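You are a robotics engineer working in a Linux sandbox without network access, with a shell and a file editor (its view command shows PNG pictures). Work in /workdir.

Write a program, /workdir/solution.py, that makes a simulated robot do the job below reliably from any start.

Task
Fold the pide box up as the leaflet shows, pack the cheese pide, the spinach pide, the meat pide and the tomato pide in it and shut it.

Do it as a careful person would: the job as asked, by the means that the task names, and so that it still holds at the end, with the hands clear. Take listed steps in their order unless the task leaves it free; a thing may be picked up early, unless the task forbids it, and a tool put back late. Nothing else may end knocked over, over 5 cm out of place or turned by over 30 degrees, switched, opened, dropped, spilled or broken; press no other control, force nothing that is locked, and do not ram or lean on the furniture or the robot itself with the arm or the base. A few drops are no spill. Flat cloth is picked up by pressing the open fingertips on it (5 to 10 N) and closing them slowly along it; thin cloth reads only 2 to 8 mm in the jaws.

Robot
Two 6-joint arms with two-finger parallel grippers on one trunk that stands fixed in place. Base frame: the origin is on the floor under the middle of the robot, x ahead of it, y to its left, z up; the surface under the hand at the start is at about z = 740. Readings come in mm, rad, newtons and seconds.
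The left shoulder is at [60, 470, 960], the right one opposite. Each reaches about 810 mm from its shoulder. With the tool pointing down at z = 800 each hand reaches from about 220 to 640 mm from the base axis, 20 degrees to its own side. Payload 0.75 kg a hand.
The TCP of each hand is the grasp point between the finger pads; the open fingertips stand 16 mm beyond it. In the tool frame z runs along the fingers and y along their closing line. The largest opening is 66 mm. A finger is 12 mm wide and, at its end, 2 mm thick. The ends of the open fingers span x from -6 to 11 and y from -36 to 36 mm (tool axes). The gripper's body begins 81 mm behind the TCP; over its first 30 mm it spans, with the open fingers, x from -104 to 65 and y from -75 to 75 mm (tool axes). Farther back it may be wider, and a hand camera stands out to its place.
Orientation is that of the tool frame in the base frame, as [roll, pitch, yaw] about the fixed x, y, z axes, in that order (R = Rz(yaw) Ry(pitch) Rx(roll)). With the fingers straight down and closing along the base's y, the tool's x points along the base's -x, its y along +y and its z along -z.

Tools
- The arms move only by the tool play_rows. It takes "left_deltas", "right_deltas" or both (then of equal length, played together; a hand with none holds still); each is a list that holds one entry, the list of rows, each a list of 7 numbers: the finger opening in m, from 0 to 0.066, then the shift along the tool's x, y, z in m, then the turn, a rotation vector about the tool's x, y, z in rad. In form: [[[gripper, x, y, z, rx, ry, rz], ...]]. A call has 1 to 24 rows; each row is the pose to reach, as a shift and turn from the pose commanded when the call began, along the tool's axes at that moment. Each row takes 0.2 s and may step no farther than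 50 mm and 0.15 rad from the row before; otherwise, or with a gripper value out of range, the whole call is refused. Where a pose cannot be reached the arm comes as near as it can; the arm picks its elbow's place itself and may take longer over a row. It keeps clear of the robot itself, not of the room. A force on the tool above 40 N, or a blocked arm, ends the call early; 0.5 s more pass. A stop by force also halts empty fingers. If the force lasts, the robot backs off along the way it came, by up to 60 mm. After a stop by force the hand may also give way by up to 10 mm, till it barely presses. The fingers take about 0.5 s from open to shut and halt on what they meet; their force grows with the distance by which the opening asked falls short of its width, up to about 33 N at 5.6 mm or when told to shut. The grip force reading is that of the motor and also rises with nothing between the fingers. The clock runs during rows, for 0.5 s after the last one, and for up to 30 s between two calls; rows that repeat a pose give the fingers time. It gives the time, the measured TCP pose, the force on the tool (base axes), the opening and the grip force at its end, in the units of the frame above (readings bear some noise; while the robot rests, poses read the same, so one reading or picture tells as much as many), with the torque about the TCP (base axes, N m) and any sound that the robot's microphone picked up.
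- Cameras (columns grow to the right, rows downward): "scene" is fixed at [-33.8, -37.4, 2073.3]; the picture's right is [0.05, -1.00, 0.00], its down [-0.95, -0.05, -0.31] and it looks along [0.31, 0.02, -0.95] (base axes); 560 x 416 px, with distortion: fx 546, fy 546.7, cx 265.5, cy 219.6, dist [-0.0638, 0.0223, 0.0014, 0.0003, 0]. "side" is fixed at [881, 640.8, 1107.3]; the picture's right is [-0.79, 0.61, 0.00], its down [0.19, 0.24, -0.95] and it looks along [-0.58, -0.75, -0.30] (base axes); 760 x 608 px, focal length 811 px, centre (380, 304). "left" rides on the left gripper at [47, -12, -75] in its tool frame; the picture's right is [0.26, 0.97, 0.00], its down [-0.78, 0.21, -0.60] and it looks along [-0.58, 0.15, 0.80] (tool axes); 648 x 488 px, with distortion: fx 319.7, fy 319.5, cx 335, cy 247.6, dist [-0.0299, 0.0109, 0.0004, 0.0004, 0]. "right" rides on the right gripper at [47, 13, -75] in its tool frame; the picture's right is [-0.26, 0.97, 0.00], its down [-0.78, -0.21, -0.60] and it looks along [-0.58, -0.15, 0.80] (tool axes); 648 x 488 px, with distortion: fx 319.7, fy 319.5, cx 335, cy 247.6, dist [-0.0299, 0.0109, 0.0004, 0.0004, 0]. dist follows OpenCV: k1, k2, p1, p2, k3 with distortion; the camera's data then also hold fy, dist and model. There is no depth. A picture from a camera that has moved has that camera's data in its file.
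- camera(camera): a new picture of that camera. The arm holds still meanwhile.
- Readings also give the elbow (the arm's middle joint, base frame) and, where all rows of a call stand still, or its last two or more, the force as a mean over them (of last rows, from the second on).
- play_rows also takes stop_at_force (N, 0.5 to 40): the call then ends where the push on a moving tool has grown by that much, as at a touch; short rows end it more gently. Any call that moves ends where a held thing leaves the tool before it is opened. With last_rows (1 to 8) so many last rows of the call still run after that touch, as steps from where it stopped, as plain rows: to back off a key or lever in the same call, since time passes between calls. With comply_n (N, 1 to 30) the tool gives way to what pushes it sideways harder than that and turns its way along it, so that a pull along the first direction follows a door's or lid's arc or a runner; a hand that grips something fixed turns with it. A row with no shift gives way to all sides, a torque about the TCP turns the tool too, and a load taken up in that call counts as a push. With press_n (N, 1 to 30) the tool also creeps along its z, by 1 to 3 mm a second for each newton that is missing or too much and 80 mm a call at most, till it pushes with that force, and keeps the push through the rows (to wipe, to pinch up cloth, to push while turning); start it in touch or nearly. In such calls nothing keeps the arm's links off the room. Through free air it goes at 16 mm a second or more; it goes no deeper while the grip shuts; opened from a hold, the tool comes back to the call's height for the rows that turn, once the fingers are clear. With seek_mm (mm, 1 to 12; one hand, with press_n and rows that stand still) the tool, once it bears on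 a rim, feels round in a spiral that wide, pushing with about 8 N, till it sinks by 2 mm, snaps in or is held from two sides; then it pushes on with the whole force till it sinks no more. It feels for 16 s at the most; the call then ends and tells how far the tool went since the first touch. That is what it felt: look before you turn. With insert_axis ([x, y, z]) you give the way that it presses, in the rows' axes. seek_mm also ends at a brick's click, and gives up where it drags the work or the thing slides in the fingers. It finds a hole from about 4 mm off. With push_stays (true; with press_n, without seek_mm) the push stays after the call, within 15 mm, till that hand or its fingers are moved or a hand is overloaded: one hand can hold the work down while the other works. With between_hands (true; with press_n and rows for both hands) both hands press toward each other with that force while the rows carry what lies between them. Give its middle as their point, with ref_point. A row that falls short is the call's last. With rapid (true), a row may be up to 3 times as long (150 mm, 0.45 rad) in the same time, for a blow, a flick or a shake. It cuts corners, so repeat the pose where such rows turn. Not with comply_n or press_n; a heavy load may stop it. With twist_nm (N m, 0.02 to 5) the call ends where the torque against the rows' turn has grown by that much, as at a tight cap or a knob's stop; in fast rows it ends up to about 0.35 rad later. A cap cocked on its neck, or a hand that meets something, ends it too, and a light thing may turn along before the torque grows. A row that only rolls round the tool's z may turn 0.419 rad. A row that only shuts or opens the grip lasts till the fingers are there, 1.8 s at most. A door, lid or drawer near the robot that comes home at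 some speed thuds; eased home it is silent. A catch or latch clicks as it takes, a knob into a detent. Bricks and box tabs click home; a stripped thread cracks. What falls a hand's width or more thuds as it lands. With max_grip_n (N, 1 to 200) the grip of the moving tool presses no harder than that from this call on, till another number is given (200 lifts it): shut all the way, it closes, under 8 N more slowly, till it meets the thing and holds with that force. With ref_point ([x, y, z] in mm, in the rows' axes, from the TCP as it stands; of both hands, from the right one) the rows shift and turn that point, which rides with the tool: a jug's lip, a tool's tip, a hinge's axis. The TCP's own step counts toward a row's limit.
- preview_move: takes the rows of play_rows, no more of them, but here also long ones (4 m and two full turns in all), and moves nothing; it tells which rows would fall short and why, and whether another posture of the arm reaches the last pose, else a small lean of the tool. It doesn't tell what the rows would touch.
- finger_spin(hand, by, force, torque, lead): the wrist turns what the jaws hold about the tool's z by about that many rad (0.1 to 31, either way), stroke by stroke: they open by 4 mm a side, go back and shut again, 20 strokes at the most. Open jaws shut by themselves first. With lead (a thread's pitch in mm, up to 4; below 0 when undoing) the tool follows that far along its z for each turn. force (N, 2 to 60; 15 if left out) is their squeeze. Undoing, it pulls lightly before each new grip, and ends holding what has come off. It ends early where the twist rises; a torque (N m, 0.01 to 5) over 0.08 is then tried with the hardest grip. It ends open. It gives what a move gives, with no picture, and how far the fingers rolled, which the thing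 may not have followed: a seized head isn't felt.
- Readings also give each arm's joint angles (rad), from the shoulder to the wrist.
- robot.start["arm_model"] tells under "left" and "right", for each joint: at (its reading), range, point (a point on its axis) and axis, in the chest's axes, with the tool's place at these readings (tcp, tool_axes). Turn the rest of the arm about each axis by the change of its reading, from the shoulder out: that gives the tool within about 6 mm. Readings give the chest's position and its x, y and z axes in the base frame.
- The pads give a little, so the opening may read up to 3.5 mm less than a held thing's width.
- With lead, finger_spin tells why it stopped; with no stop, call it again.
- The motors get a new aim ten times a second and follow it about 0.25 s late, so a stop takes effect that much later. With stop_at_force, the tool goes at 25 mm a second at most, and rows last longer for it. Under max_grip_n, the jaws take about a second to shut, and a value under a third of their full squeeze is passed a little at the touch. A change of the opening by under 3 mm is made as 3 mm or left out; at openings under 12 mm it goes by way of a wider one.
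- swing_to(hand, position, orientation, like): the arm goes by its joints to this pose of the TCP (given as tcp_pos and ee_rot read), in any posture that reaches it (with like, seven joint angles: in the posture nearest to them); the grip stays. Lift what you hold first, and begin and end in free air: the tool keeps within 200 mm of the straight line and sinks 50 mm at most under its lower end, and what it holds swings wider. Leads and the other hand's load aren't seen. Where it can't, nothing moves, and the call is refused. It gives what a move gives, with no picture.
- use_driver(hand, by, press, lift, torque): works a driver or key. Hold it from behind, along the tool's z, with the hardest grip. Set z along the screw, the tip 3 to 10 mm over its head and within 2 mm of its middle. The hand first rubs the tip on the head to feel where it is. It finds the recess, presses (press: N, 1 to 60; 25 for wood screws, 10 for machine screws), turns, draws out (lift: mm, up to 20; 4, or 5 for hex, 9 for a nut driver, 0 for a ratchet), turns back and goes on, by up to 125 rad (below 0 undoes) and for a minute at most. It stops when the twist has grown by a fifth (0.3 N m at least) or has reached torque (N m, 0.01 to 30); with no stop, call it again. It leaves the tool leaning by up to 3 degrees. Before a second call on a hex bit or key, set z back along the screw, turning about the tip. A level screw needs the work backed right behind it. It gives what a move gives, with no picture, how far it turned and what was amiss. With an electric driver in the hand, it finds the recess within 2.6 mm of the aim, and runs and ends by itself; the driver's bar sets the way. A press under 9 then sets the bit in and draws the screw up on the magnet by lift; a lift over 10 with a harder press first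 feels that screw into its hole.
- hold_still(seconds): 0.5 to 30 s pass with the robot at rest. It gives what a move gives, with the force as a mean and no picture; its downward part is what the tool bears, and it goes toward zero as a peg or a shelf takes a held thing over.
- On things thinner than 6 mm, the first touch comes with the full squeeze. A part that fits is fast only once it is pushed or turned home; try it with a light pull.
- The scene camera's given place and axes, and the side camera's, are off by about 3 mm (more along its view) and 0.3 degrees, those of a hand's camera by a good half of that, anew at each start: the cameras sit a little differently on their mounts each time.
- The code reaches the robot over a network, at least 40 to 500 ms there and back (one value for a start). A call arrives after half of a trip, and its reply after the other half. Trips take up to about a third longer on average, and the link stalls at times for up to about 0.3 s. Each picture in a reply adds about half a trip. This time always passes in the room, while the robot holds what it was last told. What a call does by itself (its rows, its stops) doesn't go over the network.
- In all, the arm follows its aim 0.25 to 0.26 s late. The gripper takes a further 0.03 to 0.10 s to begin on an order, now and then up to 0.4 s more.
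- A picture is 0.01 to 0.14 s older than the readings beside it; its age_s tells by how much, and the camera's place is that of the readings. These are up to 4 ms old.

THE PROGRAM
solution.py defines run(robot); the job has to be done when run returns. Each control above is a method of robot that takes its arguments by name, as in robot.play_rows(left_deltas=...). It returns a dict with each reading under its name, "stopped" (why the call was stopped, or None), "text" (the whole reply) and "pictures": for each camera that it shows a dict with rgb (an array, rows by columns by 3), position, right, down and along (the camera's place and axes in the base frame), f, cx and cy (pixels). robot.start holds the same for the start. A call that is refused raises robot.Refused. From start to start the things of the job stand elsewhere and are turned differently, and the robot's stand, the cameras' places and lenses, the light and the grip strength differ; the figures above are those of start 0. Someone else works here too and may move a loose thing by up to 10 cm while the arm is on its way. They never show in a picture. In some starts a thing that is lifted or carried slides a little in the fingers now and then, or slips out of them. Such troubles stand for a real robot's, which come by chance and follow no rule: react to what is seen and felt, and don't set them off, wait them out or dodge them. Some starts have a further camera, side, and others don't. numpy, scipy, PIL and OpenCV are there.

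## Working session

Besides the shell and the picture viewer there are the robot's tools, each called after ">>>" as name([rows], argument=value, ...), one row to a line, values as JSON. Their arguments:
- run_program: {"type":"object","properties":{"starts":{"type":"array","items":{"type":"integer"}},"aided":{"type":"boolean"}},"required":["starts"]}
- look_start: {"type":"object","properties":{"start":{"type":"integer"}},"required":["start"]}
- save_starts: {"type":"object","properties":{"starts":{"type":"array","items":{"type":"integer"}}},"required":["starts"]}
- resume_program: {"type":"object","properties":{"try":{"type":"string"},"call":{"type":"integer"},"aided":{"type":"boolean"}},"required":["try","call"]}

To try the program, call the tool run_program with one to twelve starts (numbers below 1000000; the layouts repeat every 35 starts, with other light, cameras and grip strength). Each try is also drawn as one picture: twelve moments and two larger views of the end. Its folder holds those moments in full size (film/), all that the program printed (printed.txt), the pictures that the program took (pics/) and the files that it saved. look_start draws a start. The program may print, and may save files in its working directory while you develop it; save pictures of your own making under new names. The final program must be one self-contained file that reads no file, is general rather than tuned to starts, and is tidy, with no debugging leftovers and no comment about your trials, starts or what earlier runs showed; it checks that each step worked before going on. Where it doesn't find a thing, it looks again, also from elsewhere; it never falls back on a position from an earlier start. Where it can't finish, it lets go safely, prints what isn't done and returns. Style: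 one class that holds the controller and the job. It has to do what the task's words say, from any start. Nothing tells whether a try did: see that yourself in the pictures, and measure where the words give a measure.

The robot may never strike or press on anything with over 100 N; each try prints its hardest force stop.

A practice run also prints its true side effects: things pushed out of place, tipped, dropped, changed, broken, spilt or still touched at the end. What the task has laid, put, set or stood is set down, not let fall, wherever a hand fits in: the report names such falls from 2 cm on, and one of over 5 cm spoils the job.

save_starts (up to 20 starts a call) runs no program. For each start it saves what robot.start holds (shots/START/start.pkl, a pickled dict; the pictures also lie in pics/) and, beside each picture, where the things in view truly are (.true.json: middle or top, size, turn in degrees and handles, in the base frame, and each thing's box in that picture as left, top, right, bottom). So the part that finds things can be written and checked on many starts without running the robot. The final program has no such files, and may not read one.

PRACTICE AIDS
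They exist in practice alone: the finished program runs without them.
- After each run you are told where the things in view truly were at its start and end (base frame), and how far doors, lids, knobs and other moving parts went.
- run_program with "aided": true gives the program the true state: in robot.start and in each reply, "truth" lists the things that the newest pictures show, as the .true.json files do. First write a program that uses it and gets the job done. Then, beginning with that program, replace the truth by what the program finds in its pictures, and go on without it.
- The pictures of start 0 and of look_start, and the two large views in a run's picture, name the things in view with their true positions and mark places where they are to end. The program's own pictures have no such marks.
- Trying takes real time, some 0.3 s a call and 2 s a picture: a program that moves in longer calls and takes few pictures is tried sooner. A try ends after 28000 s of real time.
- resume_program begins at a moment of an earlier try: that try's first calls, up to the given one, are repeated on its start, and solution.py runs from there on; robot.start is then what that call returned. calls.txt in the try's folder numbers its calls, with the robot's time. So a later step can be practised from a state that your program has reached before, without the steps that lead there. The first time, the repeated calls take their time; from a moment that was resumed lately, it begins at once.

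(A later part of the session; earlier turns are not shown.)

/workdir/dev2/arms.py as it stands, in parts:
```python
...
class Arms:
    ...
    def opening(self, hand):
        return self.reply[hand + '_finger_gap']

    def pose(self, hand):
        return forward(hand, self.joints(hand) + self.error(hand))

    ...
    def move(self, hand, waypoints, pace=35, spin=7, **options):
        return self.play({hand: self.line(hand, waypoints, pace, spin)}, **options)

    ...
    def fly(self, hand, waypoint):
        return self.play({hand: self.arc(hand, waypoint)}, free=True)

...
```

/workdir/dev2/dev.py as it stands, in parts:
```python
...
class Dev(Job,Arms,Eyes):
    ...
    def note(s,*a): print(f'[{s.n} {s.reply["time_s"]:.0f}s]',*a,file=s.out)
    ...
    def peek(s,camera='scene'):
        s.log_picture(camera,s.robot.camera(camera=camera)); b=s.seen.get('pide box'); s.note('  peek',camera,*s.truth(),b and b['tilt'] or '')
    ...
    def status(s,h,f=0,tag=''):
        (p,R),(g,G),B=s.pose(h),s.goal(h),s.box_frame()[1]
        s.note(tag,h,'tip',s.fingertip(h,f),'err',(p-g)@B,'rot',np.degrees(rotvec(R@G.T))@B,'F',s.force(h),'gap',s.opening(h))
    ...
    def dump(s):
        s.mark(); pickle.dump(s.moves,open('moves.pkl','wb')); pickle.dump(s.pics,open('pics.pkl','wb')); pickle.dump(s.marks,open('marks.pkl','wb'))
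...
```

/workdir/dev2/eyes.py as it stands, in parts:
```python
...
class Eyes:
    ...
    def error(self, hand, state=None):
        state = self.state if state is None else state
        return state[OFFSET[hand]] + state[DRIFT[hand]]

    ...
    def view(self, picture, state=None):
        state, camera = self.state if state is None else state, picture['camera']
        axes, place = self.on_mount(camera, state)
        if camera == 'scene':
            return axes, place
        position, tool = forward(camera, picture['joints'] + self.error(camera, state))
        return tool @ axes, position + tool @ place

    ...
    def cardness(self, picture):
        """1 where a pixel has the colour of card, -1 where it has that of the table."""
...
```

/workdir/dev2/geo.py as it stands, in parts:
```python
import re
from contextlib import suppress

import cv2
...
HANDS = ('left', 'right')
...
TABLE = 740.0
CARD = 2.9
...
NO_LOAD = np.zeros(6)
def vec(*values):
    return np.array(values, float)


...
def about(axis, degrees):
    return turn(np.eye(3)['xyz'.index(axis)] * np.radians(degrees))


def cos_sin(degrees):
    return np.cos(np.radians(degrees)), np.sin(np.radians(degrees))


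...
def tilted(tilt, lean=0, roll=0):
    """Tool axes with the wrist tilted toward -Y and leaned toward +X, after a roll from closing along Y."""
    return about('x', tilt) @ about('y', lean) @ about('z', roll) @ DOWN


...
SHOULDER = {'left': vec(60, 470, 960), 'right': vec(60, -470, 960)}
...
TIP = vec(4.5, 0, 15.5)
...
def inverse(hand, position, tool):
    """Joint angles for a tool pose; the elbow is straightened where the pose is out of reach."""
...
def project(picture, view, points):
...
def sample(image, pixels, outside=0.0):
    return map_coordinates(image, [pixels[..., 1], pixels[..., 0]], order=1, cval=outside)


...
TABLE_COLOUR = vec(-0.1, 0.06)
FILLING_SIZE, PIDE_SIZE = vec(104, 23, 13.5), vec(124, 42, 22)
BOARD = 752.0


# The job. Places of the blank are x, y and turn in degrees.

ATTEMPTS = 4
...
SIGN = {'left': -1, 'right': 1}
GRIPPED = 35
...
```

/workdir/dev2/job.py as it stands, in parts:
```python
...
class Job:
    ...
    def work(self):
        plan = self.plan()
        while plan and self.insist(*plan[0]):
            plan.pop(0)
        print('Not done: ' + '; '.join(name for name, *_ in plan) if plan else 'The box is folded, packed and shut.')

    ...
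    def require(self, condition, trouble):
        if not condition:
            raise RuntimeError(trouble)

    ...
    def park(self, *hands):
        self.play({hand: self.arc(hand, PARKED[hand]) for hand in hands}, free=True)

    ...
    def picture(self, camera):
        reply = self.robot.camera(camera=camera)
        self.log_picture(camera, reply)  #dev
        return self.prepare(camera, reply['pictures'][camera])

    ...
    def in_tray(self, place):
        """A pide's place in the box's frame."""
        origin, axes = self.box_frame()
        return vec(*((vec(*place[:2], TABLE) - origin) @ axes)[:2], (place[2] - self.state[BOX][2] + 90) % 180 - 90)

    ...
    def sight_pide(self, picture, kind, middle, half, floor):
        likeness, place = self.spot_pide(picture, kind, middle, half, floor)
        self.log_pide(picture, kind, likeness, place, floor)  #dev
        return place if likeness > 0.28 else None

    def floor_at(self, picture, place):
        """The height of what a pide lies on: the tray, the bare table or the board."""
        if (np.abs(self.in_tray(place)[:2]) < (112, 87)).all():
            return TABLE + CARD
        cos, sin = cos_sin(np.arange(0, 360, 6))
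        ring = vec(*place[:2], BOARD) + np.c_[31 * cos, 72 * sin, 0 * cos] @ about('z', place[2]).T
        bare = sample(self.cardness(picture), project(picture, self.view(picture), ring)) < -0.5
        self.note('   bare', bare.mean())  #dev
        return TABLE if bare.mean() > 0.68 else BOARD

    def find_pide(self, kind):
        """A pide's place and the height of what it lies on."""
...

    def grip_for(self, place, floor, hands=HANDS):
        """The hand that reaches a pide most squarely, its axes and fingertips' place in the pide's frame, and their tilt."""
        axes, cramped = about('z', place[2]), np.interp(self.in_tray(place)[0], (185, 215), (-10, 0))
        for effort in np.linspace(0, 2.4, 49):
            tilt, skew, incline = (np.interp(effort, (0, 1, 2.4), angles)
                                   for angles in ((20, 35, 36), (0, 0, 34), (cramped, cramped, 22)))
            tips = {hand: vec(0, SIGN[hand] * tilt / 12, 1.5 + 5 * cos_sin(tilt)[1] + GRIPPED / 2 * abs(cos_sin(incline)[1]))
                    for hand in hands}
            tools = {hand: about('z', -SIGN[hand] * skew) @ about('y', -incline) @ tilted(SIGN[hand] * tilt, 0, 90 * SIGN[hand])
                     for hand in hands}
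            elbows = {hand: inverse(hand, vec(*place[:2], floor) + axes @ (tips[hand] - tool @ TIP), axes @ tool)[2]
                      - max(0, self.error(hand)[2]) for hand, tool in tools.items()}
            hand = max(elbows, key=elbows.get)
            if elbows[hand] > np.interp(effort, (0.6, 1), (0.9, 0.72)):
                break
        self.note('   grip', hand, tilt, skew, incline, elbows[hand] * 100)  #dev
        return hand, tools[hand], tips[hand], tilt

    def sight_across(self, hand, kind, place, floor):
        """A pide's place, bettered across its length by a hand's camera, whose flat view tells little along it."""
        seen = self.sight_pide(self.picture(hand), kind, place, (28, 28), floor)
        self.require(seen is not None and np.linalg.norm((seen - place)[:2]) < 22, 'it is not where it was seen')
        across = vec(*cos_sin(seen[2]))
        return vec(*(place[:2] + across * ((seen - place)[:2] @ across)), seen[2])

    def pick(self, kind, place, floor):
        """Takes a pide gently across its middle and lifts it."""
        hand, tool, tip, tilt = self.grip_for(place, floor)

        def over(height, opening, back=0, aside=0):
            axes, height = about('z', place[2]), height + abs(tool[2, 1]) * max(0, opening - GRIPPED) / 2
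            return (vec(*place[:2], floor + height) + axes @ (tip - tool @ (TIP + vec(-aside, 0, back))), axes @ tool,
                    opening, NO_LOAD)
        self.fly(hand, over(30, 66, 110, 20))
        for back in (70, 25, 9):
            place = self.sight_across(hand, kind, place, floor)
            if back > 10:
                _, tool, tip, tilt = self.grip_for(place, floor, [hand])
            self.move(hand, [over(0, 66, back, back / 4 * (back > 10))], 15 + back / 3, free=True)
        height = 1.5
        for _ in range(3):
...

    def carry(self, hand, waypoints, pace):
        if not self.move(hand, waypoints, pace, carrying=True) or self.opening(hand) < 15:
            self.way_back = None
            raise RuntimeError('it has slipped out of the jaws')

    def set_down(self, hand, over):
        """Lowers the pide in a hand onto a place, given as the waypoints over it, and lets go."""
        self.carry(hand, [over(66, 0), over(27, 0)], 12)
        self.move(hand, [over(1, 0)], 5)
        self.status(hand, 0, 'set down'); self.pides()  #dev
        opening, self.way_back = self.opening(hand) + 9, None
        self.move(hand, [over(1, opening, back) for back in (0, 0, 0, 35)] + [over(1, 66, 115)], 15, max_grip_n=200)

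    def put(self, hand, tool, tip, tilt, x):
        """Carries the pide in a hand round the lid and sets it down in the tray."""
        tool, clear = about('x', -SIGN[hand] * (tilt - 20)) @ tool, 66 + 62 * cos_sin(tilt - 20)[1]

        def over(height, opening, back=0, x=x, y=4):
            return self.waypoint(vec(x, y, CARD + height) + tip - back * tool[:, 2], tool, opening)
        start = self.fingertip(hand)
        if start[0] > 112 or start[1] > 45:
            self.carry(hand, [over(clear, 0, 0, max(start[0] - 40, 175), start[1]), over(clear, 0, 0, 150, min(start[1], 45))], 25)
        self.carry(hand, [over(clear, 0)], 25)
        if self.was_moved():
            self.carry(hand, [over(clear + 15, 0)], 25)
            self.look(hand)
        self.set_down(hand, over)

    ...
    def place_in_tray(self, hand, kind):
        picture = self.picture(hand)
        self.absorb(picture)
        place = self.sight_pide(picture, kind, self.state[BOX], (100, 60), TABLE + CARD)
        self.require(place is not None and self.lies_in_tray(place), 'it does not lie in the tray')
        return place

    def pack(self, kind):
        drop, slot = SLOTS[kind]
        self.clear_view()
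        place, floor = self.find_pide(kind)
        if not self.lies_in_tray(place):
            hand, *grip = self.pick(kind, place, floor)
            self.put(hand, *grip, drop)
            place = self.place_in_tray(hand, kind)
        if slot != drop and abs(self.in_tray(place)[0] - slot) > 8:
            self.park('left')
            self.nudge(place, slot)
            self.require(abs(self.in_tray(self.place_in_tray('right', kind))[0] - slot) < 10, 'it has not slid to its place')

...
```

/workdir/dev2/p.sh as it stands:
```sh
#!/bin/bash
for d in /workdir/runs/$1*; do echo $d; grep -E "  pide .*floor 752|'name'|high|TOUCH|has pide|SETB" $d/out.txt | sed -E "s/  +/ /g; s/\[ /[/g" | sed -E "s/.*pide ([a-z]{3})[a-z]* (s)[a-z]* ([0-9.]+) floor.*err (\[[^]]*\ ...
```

```bash
cd /workdir/dev2; python - <<'EOF'
s=open('job.py').read()
def rep(a,b):
    global s
    assert s.count(a)==1,(s.count(a),a)
    s=s.replace(a,b)
rep("""        cos, sin = cos_sin(np.arange(0, 360, 6))
        ring = vec(*place[:2], BOARD) + np.c_[31 * cos, 72 * sin, 0 * cos] @ about('z', place[2]).T
        bare = sample(self.cardness(picture), project(picture, self.view(picture), ring)) < -0.5
""","""        flanks = np.array([(x, y, 0) for x in (-29, 29) for y in range(-30, 31, 5)]) @ about('z', place[2]).T
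        bare = sample(self.cardness(picture), project(picture, self.view(picture), vec(*place[:2], BOARD) + flanks)) < -0.5
""")
rep("return TABLE if bare.mean() > 0.68 else BOARD","return TABLE if bare.mean() > 0.75 else BOARD")
a=s.index("    def grip_for(self"); b=s.index("    def carry(self")
s=s[:a]+'''    def grip_for(self, place, floor, hands=HANDS):
        """The squarest grip on a pide that one of these hands can reach."""
        axes, cramped = about('z', place[2]), np.interp(self.in_tray(place)[0], (185, 215), (-10, 0))

        def grip(hand, effort):
            tilt, skew, incline = (np.interp(effort, (0, 1, 2.4), angles)
                                   for angles in ((20, 35, 36), (0, 0, 34), (cramped, cramped, 22)))
            k = SIGN[hand]
            return Grip(hand, about('z', -k * skew) @ about('y', -incline) @ tilted(k * tilt, 0, 90 * k),
                        vec(0, k * tilt / 12, 1.5 + 5 * cos_sin(tilt)[1] + GRIPPED / 2 * abs(cos_sin(incline)[1])), tilt, skew)

        def elbow(grip):
            position = vec(*place[:2], floor) + axes @ (grip.tip - grip.tool @ TIP)
            return inverse(grip.hand, position, axes @ grip.tool)[2] - max(0, self.error(grip.hand)[2])
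        for effort in np.linspace(0, 2.4, 49):
            best = max((grip(hand, effort) for hand in hands), key=elbow)
            if elbow(best) > np.interp(effort, (0.6, 1), (0.9, 0.72)):
                break
        self.note('   grip', best.hand, best.tilt, best.skew, elbow(best) * 100)  #dev
        return best

    def sight_across(self, hand, kind, place, floor):
        """A pide's place, bettered across its length by a hand's camera, whose flat view tells little along it."""
        seen = self.sight_pide(self.picture(hand), kind, place, (28, 28), floor)
        self.require(seen is not None and np.linalg.norm((seen - place)[:2]) < 22, 'it is not where it was seen')
        across = vec(*cos_sin(seen[2]))
        return vec(*(place[:2] + across * ((seen - place)[:2] @ across)), seen[2])

    def grasp(self, kind, place, floor):
        """Takes a pide gently across its middle. Gives the grip and the waypoints over its place."""
        grip = self.grip_for(place, floor)
        hand, sunk = grip.hand, -1.5

        def over(height, opening, back=0, aside=0, turned=0):
            axes, height = about('z', place[2] + turned), height - sunk + abs(grip.tool[2, 1]) * max(0, opening - GRIPPED) / 2
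            return (vec(*place[:2], floor + height) + axes @ (grip.tip - grip.tool @ (TIP + vec(-aside, 0, back))),
                    axes @ grip.tool, opening, NO_LOAD)
        self.fly(hand, over(30, 66, 110, 20))
        for back, aside in ((70, 18), (25, 6), (8, 0)):
            place = self.sight_across(hand, kind, place, floor)
            if aside:
                grip = self.grip_for(place, floor, [hand])
            self.move(hand, [over(0, 66, back, aside)], 15 + back / 3, free=True)
        for _ in range(3):
            self.move(hand, [over(0, 55)], 5)
            high = self.pose(hand)[0][2] - over(sunk, 55)[0][2]
            self.note('      high', high)  #dev
            if high < 1.2:
                break
            sunk += high
        self.status(hand, 0, 'at pide')  #dev
        self.move(hand, [over(0, 0)], rest=10, max_grip_n=5)
        self.status(hand, 0, 'has pide'); self.note(self.reply[hand + '_grasp_force'])  #dev
        self.require(self.opening(hand) > 15, 'it is not in the jaws')
        self.way_back, sunk = (hand, over), 0
        return grip, over

    def swivel(self, kind, place, floor):
        """Turns a far pide where it lies till it points at the shoulder, so that it can be gripped squarely."""
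        grip, over = self.grasp(kind, place, floor)
        x, y = SHOULDER[grip.hand][:2] - place[:2]
        turned = 0.85 * np.degrees(np.arctan(-x / y)) - place[2] + SIGN[grip.hand] * grip.skew
        self.way_back = None
        self.move(grip.hand, [over(1, 0, turned=turned)], spin=4)
        self.status(grip.hand, 0, 'swivelled'); self.note('   turned', turned)  #dev
        self.move(grip.hand, [over(1, 55, back, 0, turned) for back in (0, 0, 0, 35)] + [over(1, 66, 115, 0, turned)], 15,
                  max_grip_n=200)
        self.park(grip.hand)

    def pick(self, kind, place, floor):
        if self.grip_for(place, floor).skew > 9:
            self.swivel(kind, place, floor)
            place = self.find_pide(kind)[0]
        grip, over = self.grasp(kind, place, floor)
        self.carry(grip.hand, [over(15, 0), over(66, 0)], 12)
        self.status(grip.hand, 0, 'lifted'); self.peek(grip.hand); self.note(self.seen.get(kind + ' pide'))  #dev
        return grip

'''+s[b:]
rep("""    def put(self, hand, tool, tip, tilt, x):
""","""    def put(self, grip, x):
""")
rep("""        tool, clear = about('x', -SIGN[hand] * (tilt - 20)) @ tool, 66 + 62 * cos_sin(tilt - 20)[1]
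""","""        hand, dip = grip.hand, grip.tilt - 20
        tool, clear = about('x', -SIGN[hand] * dip) @ grip.tool, 66 + 62 * cos_sin(dip)[1]
""")
rep("vec(x, y, CARD + height) + tip - back * tool[:, 2]","vec(x, y, CARD + height) + grip.tip - back * tool[:, 2]")
rep("""            hand, *grip = self.pick(kind, place, floor)
            self.put(hand, *grip, drop)
            place = self.place_in_tray(hand, kind)
""","""            grip = self.pick(kind, place, floor)
            self.put(grip, drop)
            place = self.place_in_tray(grip.hand, kind)
""")
open('job.py','w').write(s)
g=open('geo.py').read()
g=g.replace("import re\n","import re\nfrom collections import namedtuple\n")
g=g.replace("BOARD = 752.0\n","""BOARD = 752.0

# A hand, its axes and fingertips' place in a pide's frame, and how far it is tilted along the pide and turned out of square.
Grip = namedtuple('Grip', 'hand tool tip tilt skew')
""")
open('geo.py','w').write(g)
EOF
cat > ../solution.py <<'EOF'
import sys; sys.path.insert(0,'/workdir/dev2')
from dev import *
class T(Dev):
    def trial(s,kind):
        s.park(*HANDS)
        place,floor=s.find_pide(kind)
        g=s.pick(kind,place,floor)
        hand,over=s.way_back
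        p,R,o,l=over(66,0)
        s.carry(hand,[(p+vec(-150,0,10),about('x',-SIGN[hand]*(g.tilt-20))@g.tool,0,l)],25)
        s.status(hand,0,'carried'); s.peek(hand); s.note(s.seen.get(kind+' pide'))
        s.carry(hand,[over(66,0)],25)
        s.set_down(hand,over)
    def plan(s):
        return [('find',s.find_blank),('cal',s.calibrate)]+[(f'try {k}',s.trial,k) for k in ('spinach','meat')*2]
def run(robot):
    a=T(robot)
    try: a.work()
    finally: a.dump()
EOF
sed -i 's/|high|TOUCH|has pide|SETB"/|high|TOUCH|has pide|SETB|bare|turned|CHECK"/; s/s\/\.\*has pide\.\*gap\/gap\/"/s\/.*has pide.*gap\/gap\/; s\/.*(bare|turned|CHECK) (-?[0-9]*\\.?[0-9]?[0-9]?)[0-9]*\/\\1\\2\/"/' p.sh
```

```text
(no output)
```

>>> run_program(starts=[29,2], aided=true)

```text
start 29: the program ran to its end; ended at 285 s after 192 calls; force stops 0; side effects: none; picture: runs/075_start29/film.png
truly, at the start (base frame, mm): pide box middle [402.0, -2.0, 741.0], turned 18.0 degrees; cheese pide middle [594.0, 255.0, 763.0], turned -82.0 degrees; pide box inside top [401.0, 0.0, 743.0], turned 18.0 degrees; spinach pide middle [608.0, 102.0, 762.0], turned -87.0 degrees; meat pide middle [621.0, -52.0, 762.0], turned -83.0 degrees; tomato pide middle [635.0, -205.0, 763.0], turned -88.0 degrees; pide box inner wall middle [452.0, -159.0, 741.0], turned to -0.0 degrees (shut 90.0, open 0.0); pide box wall top middle [444.0, -134.0, 741.0], turned to -0.0 degrees (shut 90.0, open 0.0); pide box front wall middle [435.0, -108.0, 741.0], turned to -0.0 degrees (shut 90.0, open 0.0); pide box left front ear middle [307.0, -150.0, 741.0], turned to -0.0 degrees (shut 90.0, open 0.0); pide box right front ear middle [565.0, -68.0, 741.0], turned to -0.0 degrees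 (shut 90.0, open 0.0); pide box left side middle [273.0, -43.0, 741.0], turned to 0.0 degrees (shut 90.0, open 0.0); pide box lid middle [336.0, 204.0, 741.0], turned to 0.0 degrees (shut 90.0, open 0.0); pide box back wall middle [368.0, 104.0, 741.0], turned to -0.0 degrees (shut 90.0, open 0.0); pide box left lid wing middle [216.0, 169.0, 741.0], turned to 0.0 degrees (shut 90.0, open 0.0); pide box left back ear middle [239.0, 62.0, 741.0], turned to 0.0 degrees (shut 90.0, open 0.0)
truly, at the end (base frame, mm): pide box middle [402.0, -2.0, 741.0], turned 18.0 degrees; cheese pide middle [594.0, 254.0, 763.0], turned -82.0 degrees; pide box inside top [401.0, 0.0, 743.0], turned 18.0 degrees; spinach pide middle [604.0, 103.0, 762.0], turned -84.0 degrees; meat pide middle [625.0, -68.0, 762.0], turned -121.0 degrees; tomato pide middle [635.0, -206.0, 763.0], turned -88.0 degrees; pide box right front ear middle [565.0, -68.0, 741.0], turned to -0.0 degrees (shut 90.0, open 0.0); pide board middle [614.0, 24.0, 746.0], turned -85.0 degrees; pide box wall top middle [444.0, -134.0, 741.0], turned to -0.0 degrees (shut 90.0, open 0.0); pide box inner wall middle [452.0, -159.0, 741.0], turned to -0.0 degrees (shut 90.0, open 0.0); pide box front wall middle [435.0, -108.0, 741.0], turned to -0.0 degrees (shut 90.0, open 0.0); pide box right side middle [531.0, 39.0, 741.0], turned to 0.0 degrees (shut 90.0, open 0.0); leaflet middle [786.0, 31.0, 873.0], turned -90.0 degrees; pide box right back ear middle [497.0, 144.0, 741.0], turned to 0.0 degrees (shut 90.0, open 0.0); pide box left front ear middle [307.0, -150.0, 741.0], turned to -0.0 degrees (shut 90.0, open 0.0); pide box lid flap middle [306.0, 300.0, 741.0], turned to 0.0 degrees (shut 90.0, open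 0.0)
truly, parts that move: pide box inner wall turns from 90 (shut) to 0 (open) degrees: -0 at the start, -0 to -0 on the way, -0 at the end; pide box wall top turns from 90 (shut) to 0 (open) degrees: -0 at the start, -0 to -0 on the way, -0 at the end; pide box front wall turns from 90 (shut) to 0 (open) degrees: -0 at the start, -0 to -0 on the way, -0 at the end; pide box left front ear turns from 90 (shut) to 0 (open) degrees: -0 at the start, -0 to -0 on the way, -0 at the end; pide box right front ear turns from 90 (shut) to 0 (open) degrees: -0 at the start, -0 to -0 on the way, -0 at the end; pide box left side turns from 90 (shut) to 0 (open) degrees: 0 at the start, 0 to 0 on the way, 0 at the end; pide box lid turns from 90 (shut) to 0 (open) degrees: 0 at the start, 0 to 0 on the way, 0 at the end; pide box back wall turns from 90 (shut) to 0 (open) degrees: -0 at the start, -0 to -0 on the way, -0 at the end
Could not try meat: it has slipped out of the jaws
Could not try meat: it has slipped out of the jaws
The box is folded, packed and shut.

start 2: the program ran to its end; ended at 184 s after 125 calls; force stops 0; side effects: none; picture: runs/075_start2/film.png
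truly, at the start (base frame, mm): pide box middle [367.0, -123.0, 741.0], turned 7.0 degrees; cheese pide middle [640.0, 230.0, 763.0], turned -88.0 degrees; pide box inside top [367.0, -121.0, 743.0], turned 7.0 degrees; spinach pide middle [637.0, 76.0, 762.0], turned -93.0 degrees; meat pide middle [634.0, -78.0, 762.0], turned -89.0 degrees; tomato pide middle [632.0, -232.0, 763.0], turned -94.0 degrees; pide box lid middle [341.0, 92.0, 741.0], turned to 0.0 degrees (shut 90.0, open 0.0); pide box lid flap middle [329.0, 192.0, 741.0], turned to 0.0 degrees (shut 90.0, open 0.0); pide box left lid wing middle [216.0, 80.0, 741.0], turned to 0.0 degrees (shut 90.0, open 0.0); pide box right lid wing middle [465.0, 110.0, 741.0], turned to 0.0 degrees (shut 90.0, open 0.0); pide box back wall middle [354.0, -13.0, 741.0], turned to -0.0 degrees (shut 90.0, open 0.0); pide box left back ear middle [219.0, -30.0, 741.0], turned to 0.0 degrees (shut 90.0, open 0.0); pide box right back ear middle [488.0, 3.0, 741.0], turned to 0.0 degrees (shut 90.0, open 0.0); pide box left side middle [233.0, -139.0, 741.0], turned to 0.0 degrees (shut 90.0, open 0.0); pide box front wall middle [381.0, -233.0, 741.0], turned to -0.0 degrees (shut 90.0, open 0.0); pide box left front ear middle [246.0, -251.0, 741.0], turned to -0.0 degrees (shut 90.0, open 0.0)
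truly, at the end (base frame, mm): pide box middle [367.0, -123.0, 741.0], turned 7.0 degrees; cheese pide middle [640.0, 230.0, 763.0], turned -88.0 degrees; pide box inside top [367.0, -121.0, 743.0], turned 7.0 degrees; spinach pide middle [637.0, 73.0, 762.0], turned -55.0 degrees; meat pide middle [631.0, -75.0, 762.0], turned -127.0 degrees; tomato pide middle [631.0, -232.0, 763.0], turned -94.0 degrees; pide box right side middle [502.0, -106.0, 741.0], turned to 0.0 degrees (shut 90.0, open 0.0); pide box right front ear middle [515.0, -218.0, 741.0], turned to -0.0 degrees (shut 90.0, open 0.0); pide board middle [635.0, -1.0, 746.0], turned -91.0 degrees; leaflet middle [784.0, -50.0, 873.0], turned -90.0 degrees; pide box right back ear middle [488.0, 3.0, 741.0], turned to 0.0 degrees (shut 90.0, open 0.0); pide box front wall middle [381.0, -233.0, 741.0], turned to -0.0 degrees (shut 90.0, open 0.0); pide box wall top middle [384.0, -260.0, 741.0], turned to -0.0 degrees (shut 90.0, open 0.0); pide box inner wall middle [387.0, -287.0, 741.0], turned to -0.0 degrees (shut 90.0, open 0.0); pide box back wall middle [354.0, -13.0, 741.0], turned to -0.0 degrees (shut 90.0, open 0.0); pide box right lid wing middle [465.0, 110.0, 741.0], turned to 0.0 degrees (shut 90.0, open 0.0)
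truly, parts that move: pide box lid turns from 90 (shut) to 0 (open) degrees: 0 at the start, 0 to 0 on the way, 0 at the end; pide box lid flap turns from 90 (shut) to 0 (open) degrees: 0 at the start, 0 to 0 on the way, 0 at the end; pide box left lid wing turns from 90 (shut) to 0 (open) degrees: 0 at the start, 0 to 0 on the way, 0 at the end; pide box right lid wing turns from 90 (shut) to 0 (open) degrees: 0 at the start, 0 to 0 on the way, 0 at the end; pide box back wall turns from 90 (shut) to 0 (open) degrees: -0 at the start, -0 to -0 on the way, -0 at the end; pide box left back ear turns from 90 (shut) to 0 (open) degrees: 0 at the start, 0 to 0 on the way, 0 at the end; pide box right back ear turns from 90 (shut) to 0 (open) degrees: 0 at the start, 0 to 0 on the way, 0 at the end; pide box left side turns from 90 (shut) to 0 (open) degrees: 0 at the start, 0 to 0 on the way, 0 at the end
The box is folded, packed and shut.
```

```bash
cd /workdir/dev2; ./p.sh 075; grep -h "  grip" ../runs/075*/out.txt | awk '{printf "%s %.0f/%.0f/%.0f; ", substr($4,1,1),$5,$6,$7}'
```

```text
/workdir/runs/075_start2
spi [-6,1,1] bare0.0 l[-3,2,1] l[-2,1.9 1,] l[-2.1 3.9 1,] h1.4 h1.6 h-1.0 gap 37.1 turned30.92 
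spi [-8,3,0] bare0.11 l[-6,3,0] l[-4.6 3.9 0,] l[-5.3 5.9 0,] h0.3 gap 35.4 T0 T15 
mea [-4,3,1] bare0.0 r[-4,0,1] r[-4.1 -0,1,] r[-4.2 1,1,] h1.3 h-1.0 gap 37.6 turned-31.98 
mea [-5,0,2] bare0.07 r[-5,-1,1] r[-5.5 -1.3 1,] r[-5.7 -1.2 1,] h1.5 h0.5 gap 34.2 T4 T16 
spi [-8,4,-1] bare0.11 l[-5,3,-1] l[-5.4 5.1 0,] l[-4.7 5.5 0,] h0.8 gap 33.8 CHECKleft reach 0.72 line [26, 35, 796, 801] T0 T16 CHECKleft reach 0.72 line [26, 35, 801] 
mea [-5,1,1] bare0.11 r[-6,-1,0] r[-6.7 -2.2 0,] r[-6.6 -1.3 0,] h1.9 h-0.5 gap 34.9 T0 T15 
/workdir/runs/075_start29
spi [6,6,1] bare0.03 l[5,12,1] l[5.4 11,0,] l[5.7 12,1,] h1.4 h1.5 h0.5 gap 36.4 T0 T15 
mea [8,9,1] bare0.0 r[7,0,2] r[7.6 0.6 2,] r[8.3 -1.3 2,] h0.6 gap 37.8 turned-25.21 
mea [8,7,1] bare0.34 r[8,-5,2] r[11.1 -7.4 3,] r[10.2 -5.9 2,] CHECKright reach 0.70 line [26, 35, 795, 766] h0.5 CHECKright reach 0.70 line [26, 35, 795, 773] gap 18.0 CHECKright reach 0.72
mea [8,6,0] bare0.26 r[12,-6,2] r[12.3 -5.5 2,] r[10.4 -6.5 2,] CHECKright reach 0.62 line [26, 35, 793, 781, 764] CHECKright reach 0.58 line [26, 35, 793, 781, 766] CHECKright joints [0.75,
mea [7,4,2] bare0.23 r[12,-6,2] r[11.8 -7.1 2,] r[10,-8.2 2,] CHECKright reach 0.53 line [26, 35, 795, 764] CHECKright joints [0.76, 1.23, 0.56, -0.65, 0.8, 0.22] line [26, 35, 795, 764] CHE
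mea [7,7,1] bare0.07 r[6,-5,1] r[5.1 -8.2 1,] r[5.5 -7.3 2,] h2.5 h1.3 h-0.0 gap 36.7 turned-4.01 
mea [7,5,0] bare0.23 r[6,-5,1] r[5.1 -7.5 2,] r[5.2 -6.6 2,] h2.3 h0.3 gap 38.2 T0 T16 
spi [7,7,1] bare0.0 l[6,12,1] l[6.4 12,1,] l[6.9 12,2,] h1.0 gap 36.4 T0 T15 
mea [7,7,1] bare0.11 r[6,-4,1] r[4.4 -7.6 2,] r[5.2 -6.5 1,] h1.1 gap 38.5 turned-5.94 
mea [7,7,0] bare0.19 r[5,-5,0] r[4.8 -7.3 1,] r[4.5 -7.7 2,] h1.0 gap 38.2 CHECKright reach 0.72 line [26, 35, 796, 801] T0 T16 CHECKright reach 0.71 line [26, 35, 801] CHECKright reach 0.72
l 36/17/74; l 36/17/74; l 36/18/75; l 36/18/74; l 35/0/73; l 35/0/72; l 35/1/74; r 36/17/74; r 36/17/74; r 36/17/74; r 36/17/74; r 35/0/75; r 35/0/75; r 35/0/75; l 35/0/74; l 35/0/74; l 35/0/73; l 35/0/73; r 35/0/75; r 35/0/75; r 35/0/76; r 35/0/76; l 35/5/76; l 35/5/76; l 35/5/77; l 35/5/74; r 36/28/74; r 36/28/74; r 36/27/73; r 36/28/75; r 36/27/72; r 36/34/70; r 36/34/68; r 36/34/52; r 36/34/52; r 36/34/50; r 36/34/50; r 36/34/50; r 36/34/40; r 36/34/39; r 36/19/73; r 36/19/73; r 36/22/72; r 36/22/72; r 35/15/72; r 36/17/73; r 36/17/73; l 35/4/75; l 35/4/75; l 35/4/75; l 35/4/75; r 35/15/73; r 35/15/73; r 35/16/73; r 35/16/73; r 35/13/72; r 35/16/72; r 36/17/72; 
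```

```bash
cd /workdir/dev2; python - <<'EOF'
s=open('job.py').read()
def rep(a,b):
    global s
    assert s.count(a)==1,(s.count(a),a)
    s=s.replace(a,b)
rep("""        for effort in np.linspace(0, 2.4, 49):
            best = max((grip(hand, effort) for hand in hands), key=elbow)
            if elbow(best) > np.interp(effort, (0.6, 1), (0.9, 0.72)):
                break
""","""        grips = [max((grip(hand, effort) for hand in hands), key=elbow) for effort in np.linspace(0, 2.4, 49)]
        best = next((grip for grip in grips if elbow(grip) > np.interp(grip.tilt, (29, 35), (0.9, 0.72))), max(grips, key=elbow))
""")
rep("""        \"\"\"A pide's place, bettered across its length by a hand's camera, whose flat view tells little along it.\"\"\"""",
"""        \"\"\"A pide's place, bettered by a hand's camera, whose flat view tells less along its length than across it.\"\"\"""")
rep("""        across = vec(*cos_sin(seen[2]))
        return vec(*(place[:2] + across * ((seen - place)[:2] @ across)), seen[2])
""","""        along = about('z', seen[2])[:2, 1]
        return seen + vec(*(0.75 * along * ((place - seen)[:2] @ along)), 0)
""")
s=s.replace("sight_across","sight_closely")
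rep("""        self.move(grip.hand, [over(1, 0, turned=turned)], spin=4)
        self.status(grip.hand, 0, 'swivelled'); self.note('   turned', turned)  #dev
        self.move(grip.hand, [over(1, 55, back, 0, turned) for back in (0, 0, 0, 35)] + [over(1, 66, 115, 0, turned)], 15,
                  max_grip_n=200)
""","""
        def nearer(opening, back=0):
            position, *others = over(1, opening, back, 0, turned)
            return position - vec(8, 22 * SIGN[grip.hand], 0), *others
        self.move(grip.hand, [nearer(0)], spin=4)
        self.status(grip.hand, 0, 'swivelled'); self.note('   turned', turned)  #dev
        self.move(grip.hand, [nearer(55, back) for back in (0, 0, 0, 35)] + [nearer(66, 115)], 15, max_grip_n=200)
""")
rep("""        \"\"\"Turns a far pide where it lies till it points at the shoulder, so that it can be gripped squarely.\"\"\"""",
"""        \"\"\"Slides a far pide round till it points at the shoulder, so that it can be gripped squarely.\"\"\"""")
open('job.py','w').write(s)
g=open('geo.py').read()
g=g.replace("vec(104, 23, 13.5)","vec(104, 23, 11)")
open('geo.py','w').write(g)
EOF
sed -i 's/|CHECK"/"/' p.sh
```

```text
(no output)
```

>>> run_program(starts=[29,21], aided=true)

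```text
start 29: the program ran to its end; ended at 194 s after 124 calls; force stops 0; side effects: none; picture: runs/076_start29/film.png
truly, at the start (base frame, mm): pide box middle [402.0, -2.0, 741.0], turned 18.0 degrees; cheese pide middle [594.0, 255.0, 763.0], turned -82.0 degrees; pide box inside top [401.0, 0.0, 743.0], turned 18.0 degrees; spinach pide middle [608.0, 102.0, 762.0], turned -87.0 degrees; meat pide middle [621.0, -52.0, 762.0], turned -83.0 degrees; tomato pide middle [635.0, -205.0, 763.0], turned -88.0 degrees; pide box inner wall middle [452.0, -159.0, 741.0], turned to -0.0 degrees (shut 90.0, open 0.0); pide box wall top middle [444.0, -134.0, 741.0], turned to -0.0 degrees (shut 90.0, open 0.0); pide box front wall middle [435.0, -108.0, 741.0], turned to -0.0 degrees (shut 90.0, open 0.0); pide box left front ear middle [307.0, -150.0, 741.0], turned to -0.0 degrees (shut 90.0, open 0.0); pide box right front ear middle [565.0, -68.0, 741.0], turned to -0.0 degrees (shut 90.0, open 0.0); pide box left side middle [273.0, -43.0, 741.0], turned to 0.0 degrees (shut 90.0, open 0.0); pide box lid middle [336.0, 204.0, 741.0], turned to 0.0 degrees (shut 90.0, open 0.0); pide box back wall middle [368.0, 104.0, 741.0], turned to -0.0 degrees (shut 90.0, open 0.0); pide box left lid wing middle [216.0, 169.0, 741.0], turned to 0.0 degrees (shut 90.0, open 0.0); pide box left back ear middle [239.0, 62.0, 741.0], turned to 0.0 degrees (shut 90.0, open 0.0)
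truly, at the end (base frame, mm): pide box middle [402.0, -2.0, 741.0], turned 18.0 degrees; cheese pide middle [594.0, 255.0, 763.0], turned -82.0 degrees; pide box inside top [401.0, 0.0, 743.0], turned 18.0 degrees; spinach pide middle [608.0, 106.0, 762.0], turned -85.0 degrees; meat pide middle [604.0, -98.0, 762.0], turned -128.0 degrees; tomato pide middle [635.0, -205.0, 763.0], turned -88.0 degrees; pide box right front ear middle [565.0, -68.0, 741.0], turned to -0.0 degrees (shut 90.0, open 0.0); pide box inner wall middle [452.0, -159.0, 741.0], turned to -0.0 degrees (shut 90.0, open 0.0); pide box wall top middle [444.0, -134.0, 741.0], turned to -0.0 degrees (shut 90.0, open 0.0); pide box front wall middle [435.0, -108.0, 741.0], turned to -0.0 degrees (shut 90.0, open 0.0); pide board middle [614.0, 25.0, 746.0], turned -85.0 degrees; pide box right side middle [531.0, 39.0, 741.0], turned to 0.0 degrees (shut 90.0, open 0.0); leaflet middle [786.0, 31.0, 873.0], turned -90.0 degrees; pide box left front ear middle [307.0, -150.0, 741.0], turned to -0.0 degrees (shut 90.0, open 0.0); pide box lid flap middle [306.0, 300.0, 741.0], turned to 0.0 degrees (shut 90.0, open 0.0); pide box right back ear middle [497.0, 144.0, 741.0], turned to 0.0 degrees (shut 90.0, open 0.0)
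truly, parts that move: pide box inner wall turns from 90 (shut) to 0 (open) degrees: -0 at the start, -0 to -0 on the way, -0 at the end; pide box wall top turns from 90 (shut) to 0 (open) degrees: -0 at the start, -0 to -0 on the way, -0 at the end; pide box front wall turns from 90 (shut) to 0 (open) degrees: -0 at the start, -0 to -0 on the way, -0 at the end; pide box left front ear turns from 90 (shut) to 0 (open) degrees: -0 at the start, -0 to -0 on the way, -0 at the end; pide box right front ear turns from 90 (shut) to 0 (open) degrees: -0 at the start, -0 to -0 on the way, -0 at the end; pide box left side turns from 90 (shut) to 0 (open) degrees: 0 at the start, 0 to 0 on the way, 0 at the end; pide box lid turns from 90 (shut) to 0 (open) degrees: 0 at the start, 0 to 0 on the way, 0 at the end; pide box back wall turns from 90 (shut) to 0 (open) degrees: -0 at the start, -0 to -0 on the way, -0 at the end
The box is folded, packed and shut.

start 21: the program ran to its end; ended at 162 s after 111 calls; force stops 0; side effects: none; picture: runs/076_start21/film.png
truly, at the start (base frame, mm): pide box middle [359.0, -170.0, 741.0], turned 3.0 degrees; cheese pide middle [610.0, 103.0, 763.0], turned -84.0 degrees; pide box inside top [359.0, -168.0, 743.0], turned 3.0 degrees; spinach pide middle [617.0, -51.0, 762.0], turned -89.0 degrees; meat pide middle [623.0, -205.0, 762.0], turned -85.0 degrees; tomato pide middle [630.0, -359.0, 763.0], turned -90.0 degrees; pide box wall top middle [366.0, -308.0, 741.0], turned to -0.0 degrees (shut 90.0, open 0.0); pide box front wall middle [365.0, -280.0, 741.0], turned to -0.0 degrees (shut 90.0, open 0.0); pide box inner wall middle [368.0, -334.0, 741.0], turned to -0.0 degrees (shut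 90.0, open 0.0); pide box left front ear middle [229.0, -289.0, 741.0], turned to -0.0 degrees (shut 90.0, open 0.0); pide box right front ear middle [500.0, -275.0, 741.0], turned to -0.0 degrees (shut 90.0, open 0.0); pide box left side middle [224.0, -176.0, 741.0], turned to 0.0 degrees (shut 90.0, open 0.0); pide box right side middle [495.0, -163.0, 741.0], turned to 0.0 degrees (shut 90.0, open 0.0); pide box lid middle [348.0, 46.0, 741.0], turned to 0.0 degrees (shut 90.0, open 0.0); pide box left lid wing middle [223.0, 43.0, 741.0], turned to 0.0 degrees (shut 90.0, open 0.0); pide box back wall middle [354.0, -59.0, 741.0], turned to -0.0 degrees (shut 90.0, open 0.0)
truly, at the end (base frame, mm): pide box middle [359.0, -170.0, 741.0], turned 3.0 degrees; cheese pide middle [610.0, 102.0, 763.0], turned -84.0 degrees; pide box inside top [359.0, -168.0, 743.0], turned 3.0 degrees; spinach pide middle [615.0, -74.0, 762.0], turned -121.0 degrees; meat pide middle [628.0, -208.0, 762.0], turned -93.0 degrees; tomato pide middle [630.0, -359.0, 763.0], turned -90.0 degrees; pide box right front ear middle [500.0, -275.0, 741.0], turned to -0.0 degrees (shut 90.0, open 0.0); pide board middle [620.0, -128.0, 746.0], turned -87.0 degrees; pide box right side middle [495.0, -163.0, 741.0], turned to 0.0 degrees (shut 90.0, open 0.0); leaflet middle [784.0, -100.0, 873.0], turned -90.0 degrees; pide box front wall middle [365.0, -280.0, 741.0], turned to -0.0 degrees (shut 90.0, open 0.0); pide box wall top middle [366.0, -308.0, 741.0], turned to -0.0 degrees (shut 90.0, open 0.0); pide box right back ear middle [489.0, -53.0, 741.0], turned to 0.0 degrees (shut 90.0, open 0.0); pide box inner wall middle [368.0, -334.0, 741.0], turned to -0.0 degrees (shut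 90.0, open 0.0); mosaic lamp shade middle [470.0, 600.0, 799.0], turned -90.0 degrees; pide box back wall middle [354.0, -59.0, 741.0], turned to -0.0 degrees (shut 90.0, open 0.0)
truly, parts that move: pide box wall top turns from 90 (shut) to 0 (open) degrees: -0 at the start, -0 to -0 on the way, -0 at the end; pide box front wall turns from 90 (shut) to 0 (open) degrees: -0 at the start, -0 to -0 on the way, -0 at the end; pide box inner wall turns from 90 (shut) to 0 (open) degrees: -0 at the start, -0 to -0 on the way, -0 at the end; pide box left front ear turns from 90 (shut) to 0 (open) degrees: -0 at the start, -0 to -0 on the way, -0 at the end; pide box right front ear turns from 90 (shut) to 0 (open) degrees: -0 at the start, -0 to -0 on the way, -0 at the end; pide box left side turns from 90 (shut) to 0 (open) degrees: 0 at the start, 0 to 0 on the way, 0 at the end; pide box right side turns from 90 (shut) to 0 (open) degrees: 0 at the start, 0 to 0 on the way, 0 at the end; pide box lid turns from 90 (shut) to 0 (open) degrees: 0 at the start, 0 to 0 on the way, 0 at the end
The box is folded, packed and shut.
```

```bash
cd /workdir/dev2; ./p.sh 076; grep -h "  grip" ../runs/076*/out.txt | awk '{printf "%s %.0f/%.0f/%.0f; ", substr($4,1,1),$5,$6,$7}'
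```

```text
/workdir/runs/076_start21
spi [5,1,0] bare0.07 r[6,-1,1] r[6.9 -0.5 1,] r[6.9 0.3 1,] h0.7 gap 37.4 turned-26.81 
spi [5,0,1] bare0.23 r[5,-1,1] r[4.3 -2.4 1,] r[4.2 -3,1,] h0.5 gap 35.1 T1 T14 
mea [7,5,1] bare0.03 r[8,3,1] r[7.8 2.6 1,] r[7.7 2,1,] h1.7 h0.6 gap 35.7 T0 T15 
spi [6,2,1] bare0.23 r[6,0,1] r[4.7 -1.9 1,] r[5.1 -1.6 1,] h1.3 h0.3 gap 35.8 T1 T14 
mea [6,6,2] bare0.07 r[8,3,1] r[6.9 1.3 1,] r[7.8 1.3 1,] h2.4 h2.1 h-0.5 gap 36.1 T0 T15 
/workdir/runs/076_start29
spi [7,7,1] bare0.15 l[6,9,1] l[6.1 9.5 1,] l[6.2 10,1,] h1.5 h1.9 h-0.0 gap 36.0 T1 T15 
mea [9,9,1] bare0.11 r[9,2,2] r[10.2 4.1 2,] r[10.8 1.5 2,] h2.0 h-0.0 gap 40.0 turned-25.25 
mea [10,9,1] bare0.0 r[9,2,1] r[9.5 2,1,] r[10.6 1.7 1,] h0.8 gap 37.1 T1 T15 
spi [7,6,1] bare0.23 l[6,9,1] l[6.2 9.7 1,] l[7.4 9.5 2,] h0.9 gap 36.4 T1 T15 
mea [9,8,1] bare0.0 r[8,1,1] r[8.8 1.9 1,] r[8.8 0.8 1,] h0.8 gap 37.8 turned-15.29 
mea [9,8,1] bare0.07 r[8,3,1] r[8,1.9 1,] r[7.9 0.6 1,] h1.5 h-1.7 gap 35.6 T3 T13 
r 36/19/75; r 36/19/75; r 36/19/73; r 36/19/72; r 34/0/75; r 34/0/75; r 34/0/75; r 35/5/75; r 35/5/75; r 35/5/74; r 35/5/74; r 34/0/75; r 34/0/75; r 34/0/74; r 34/0/75; r 35/4/75; r 35/4/75; r 35/4/75; r 35/4/76; l 35/5/75; l 35/5/75; l 35/5/77; l 35/5/77; r 36/28/73; r 36/28/73; r 36/28/75; r 36/28/74; r 35/12/74; r 35/12/75; r 35/12/76; l 35/4/73; l 35/4/73; l 35/4/75; l 35/4/75; r 35/11/74; r 35/11/74; r 35/11/74; r 35/11/75; r 34/0/78; r 34/0/78; r 34/0/78; 
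```

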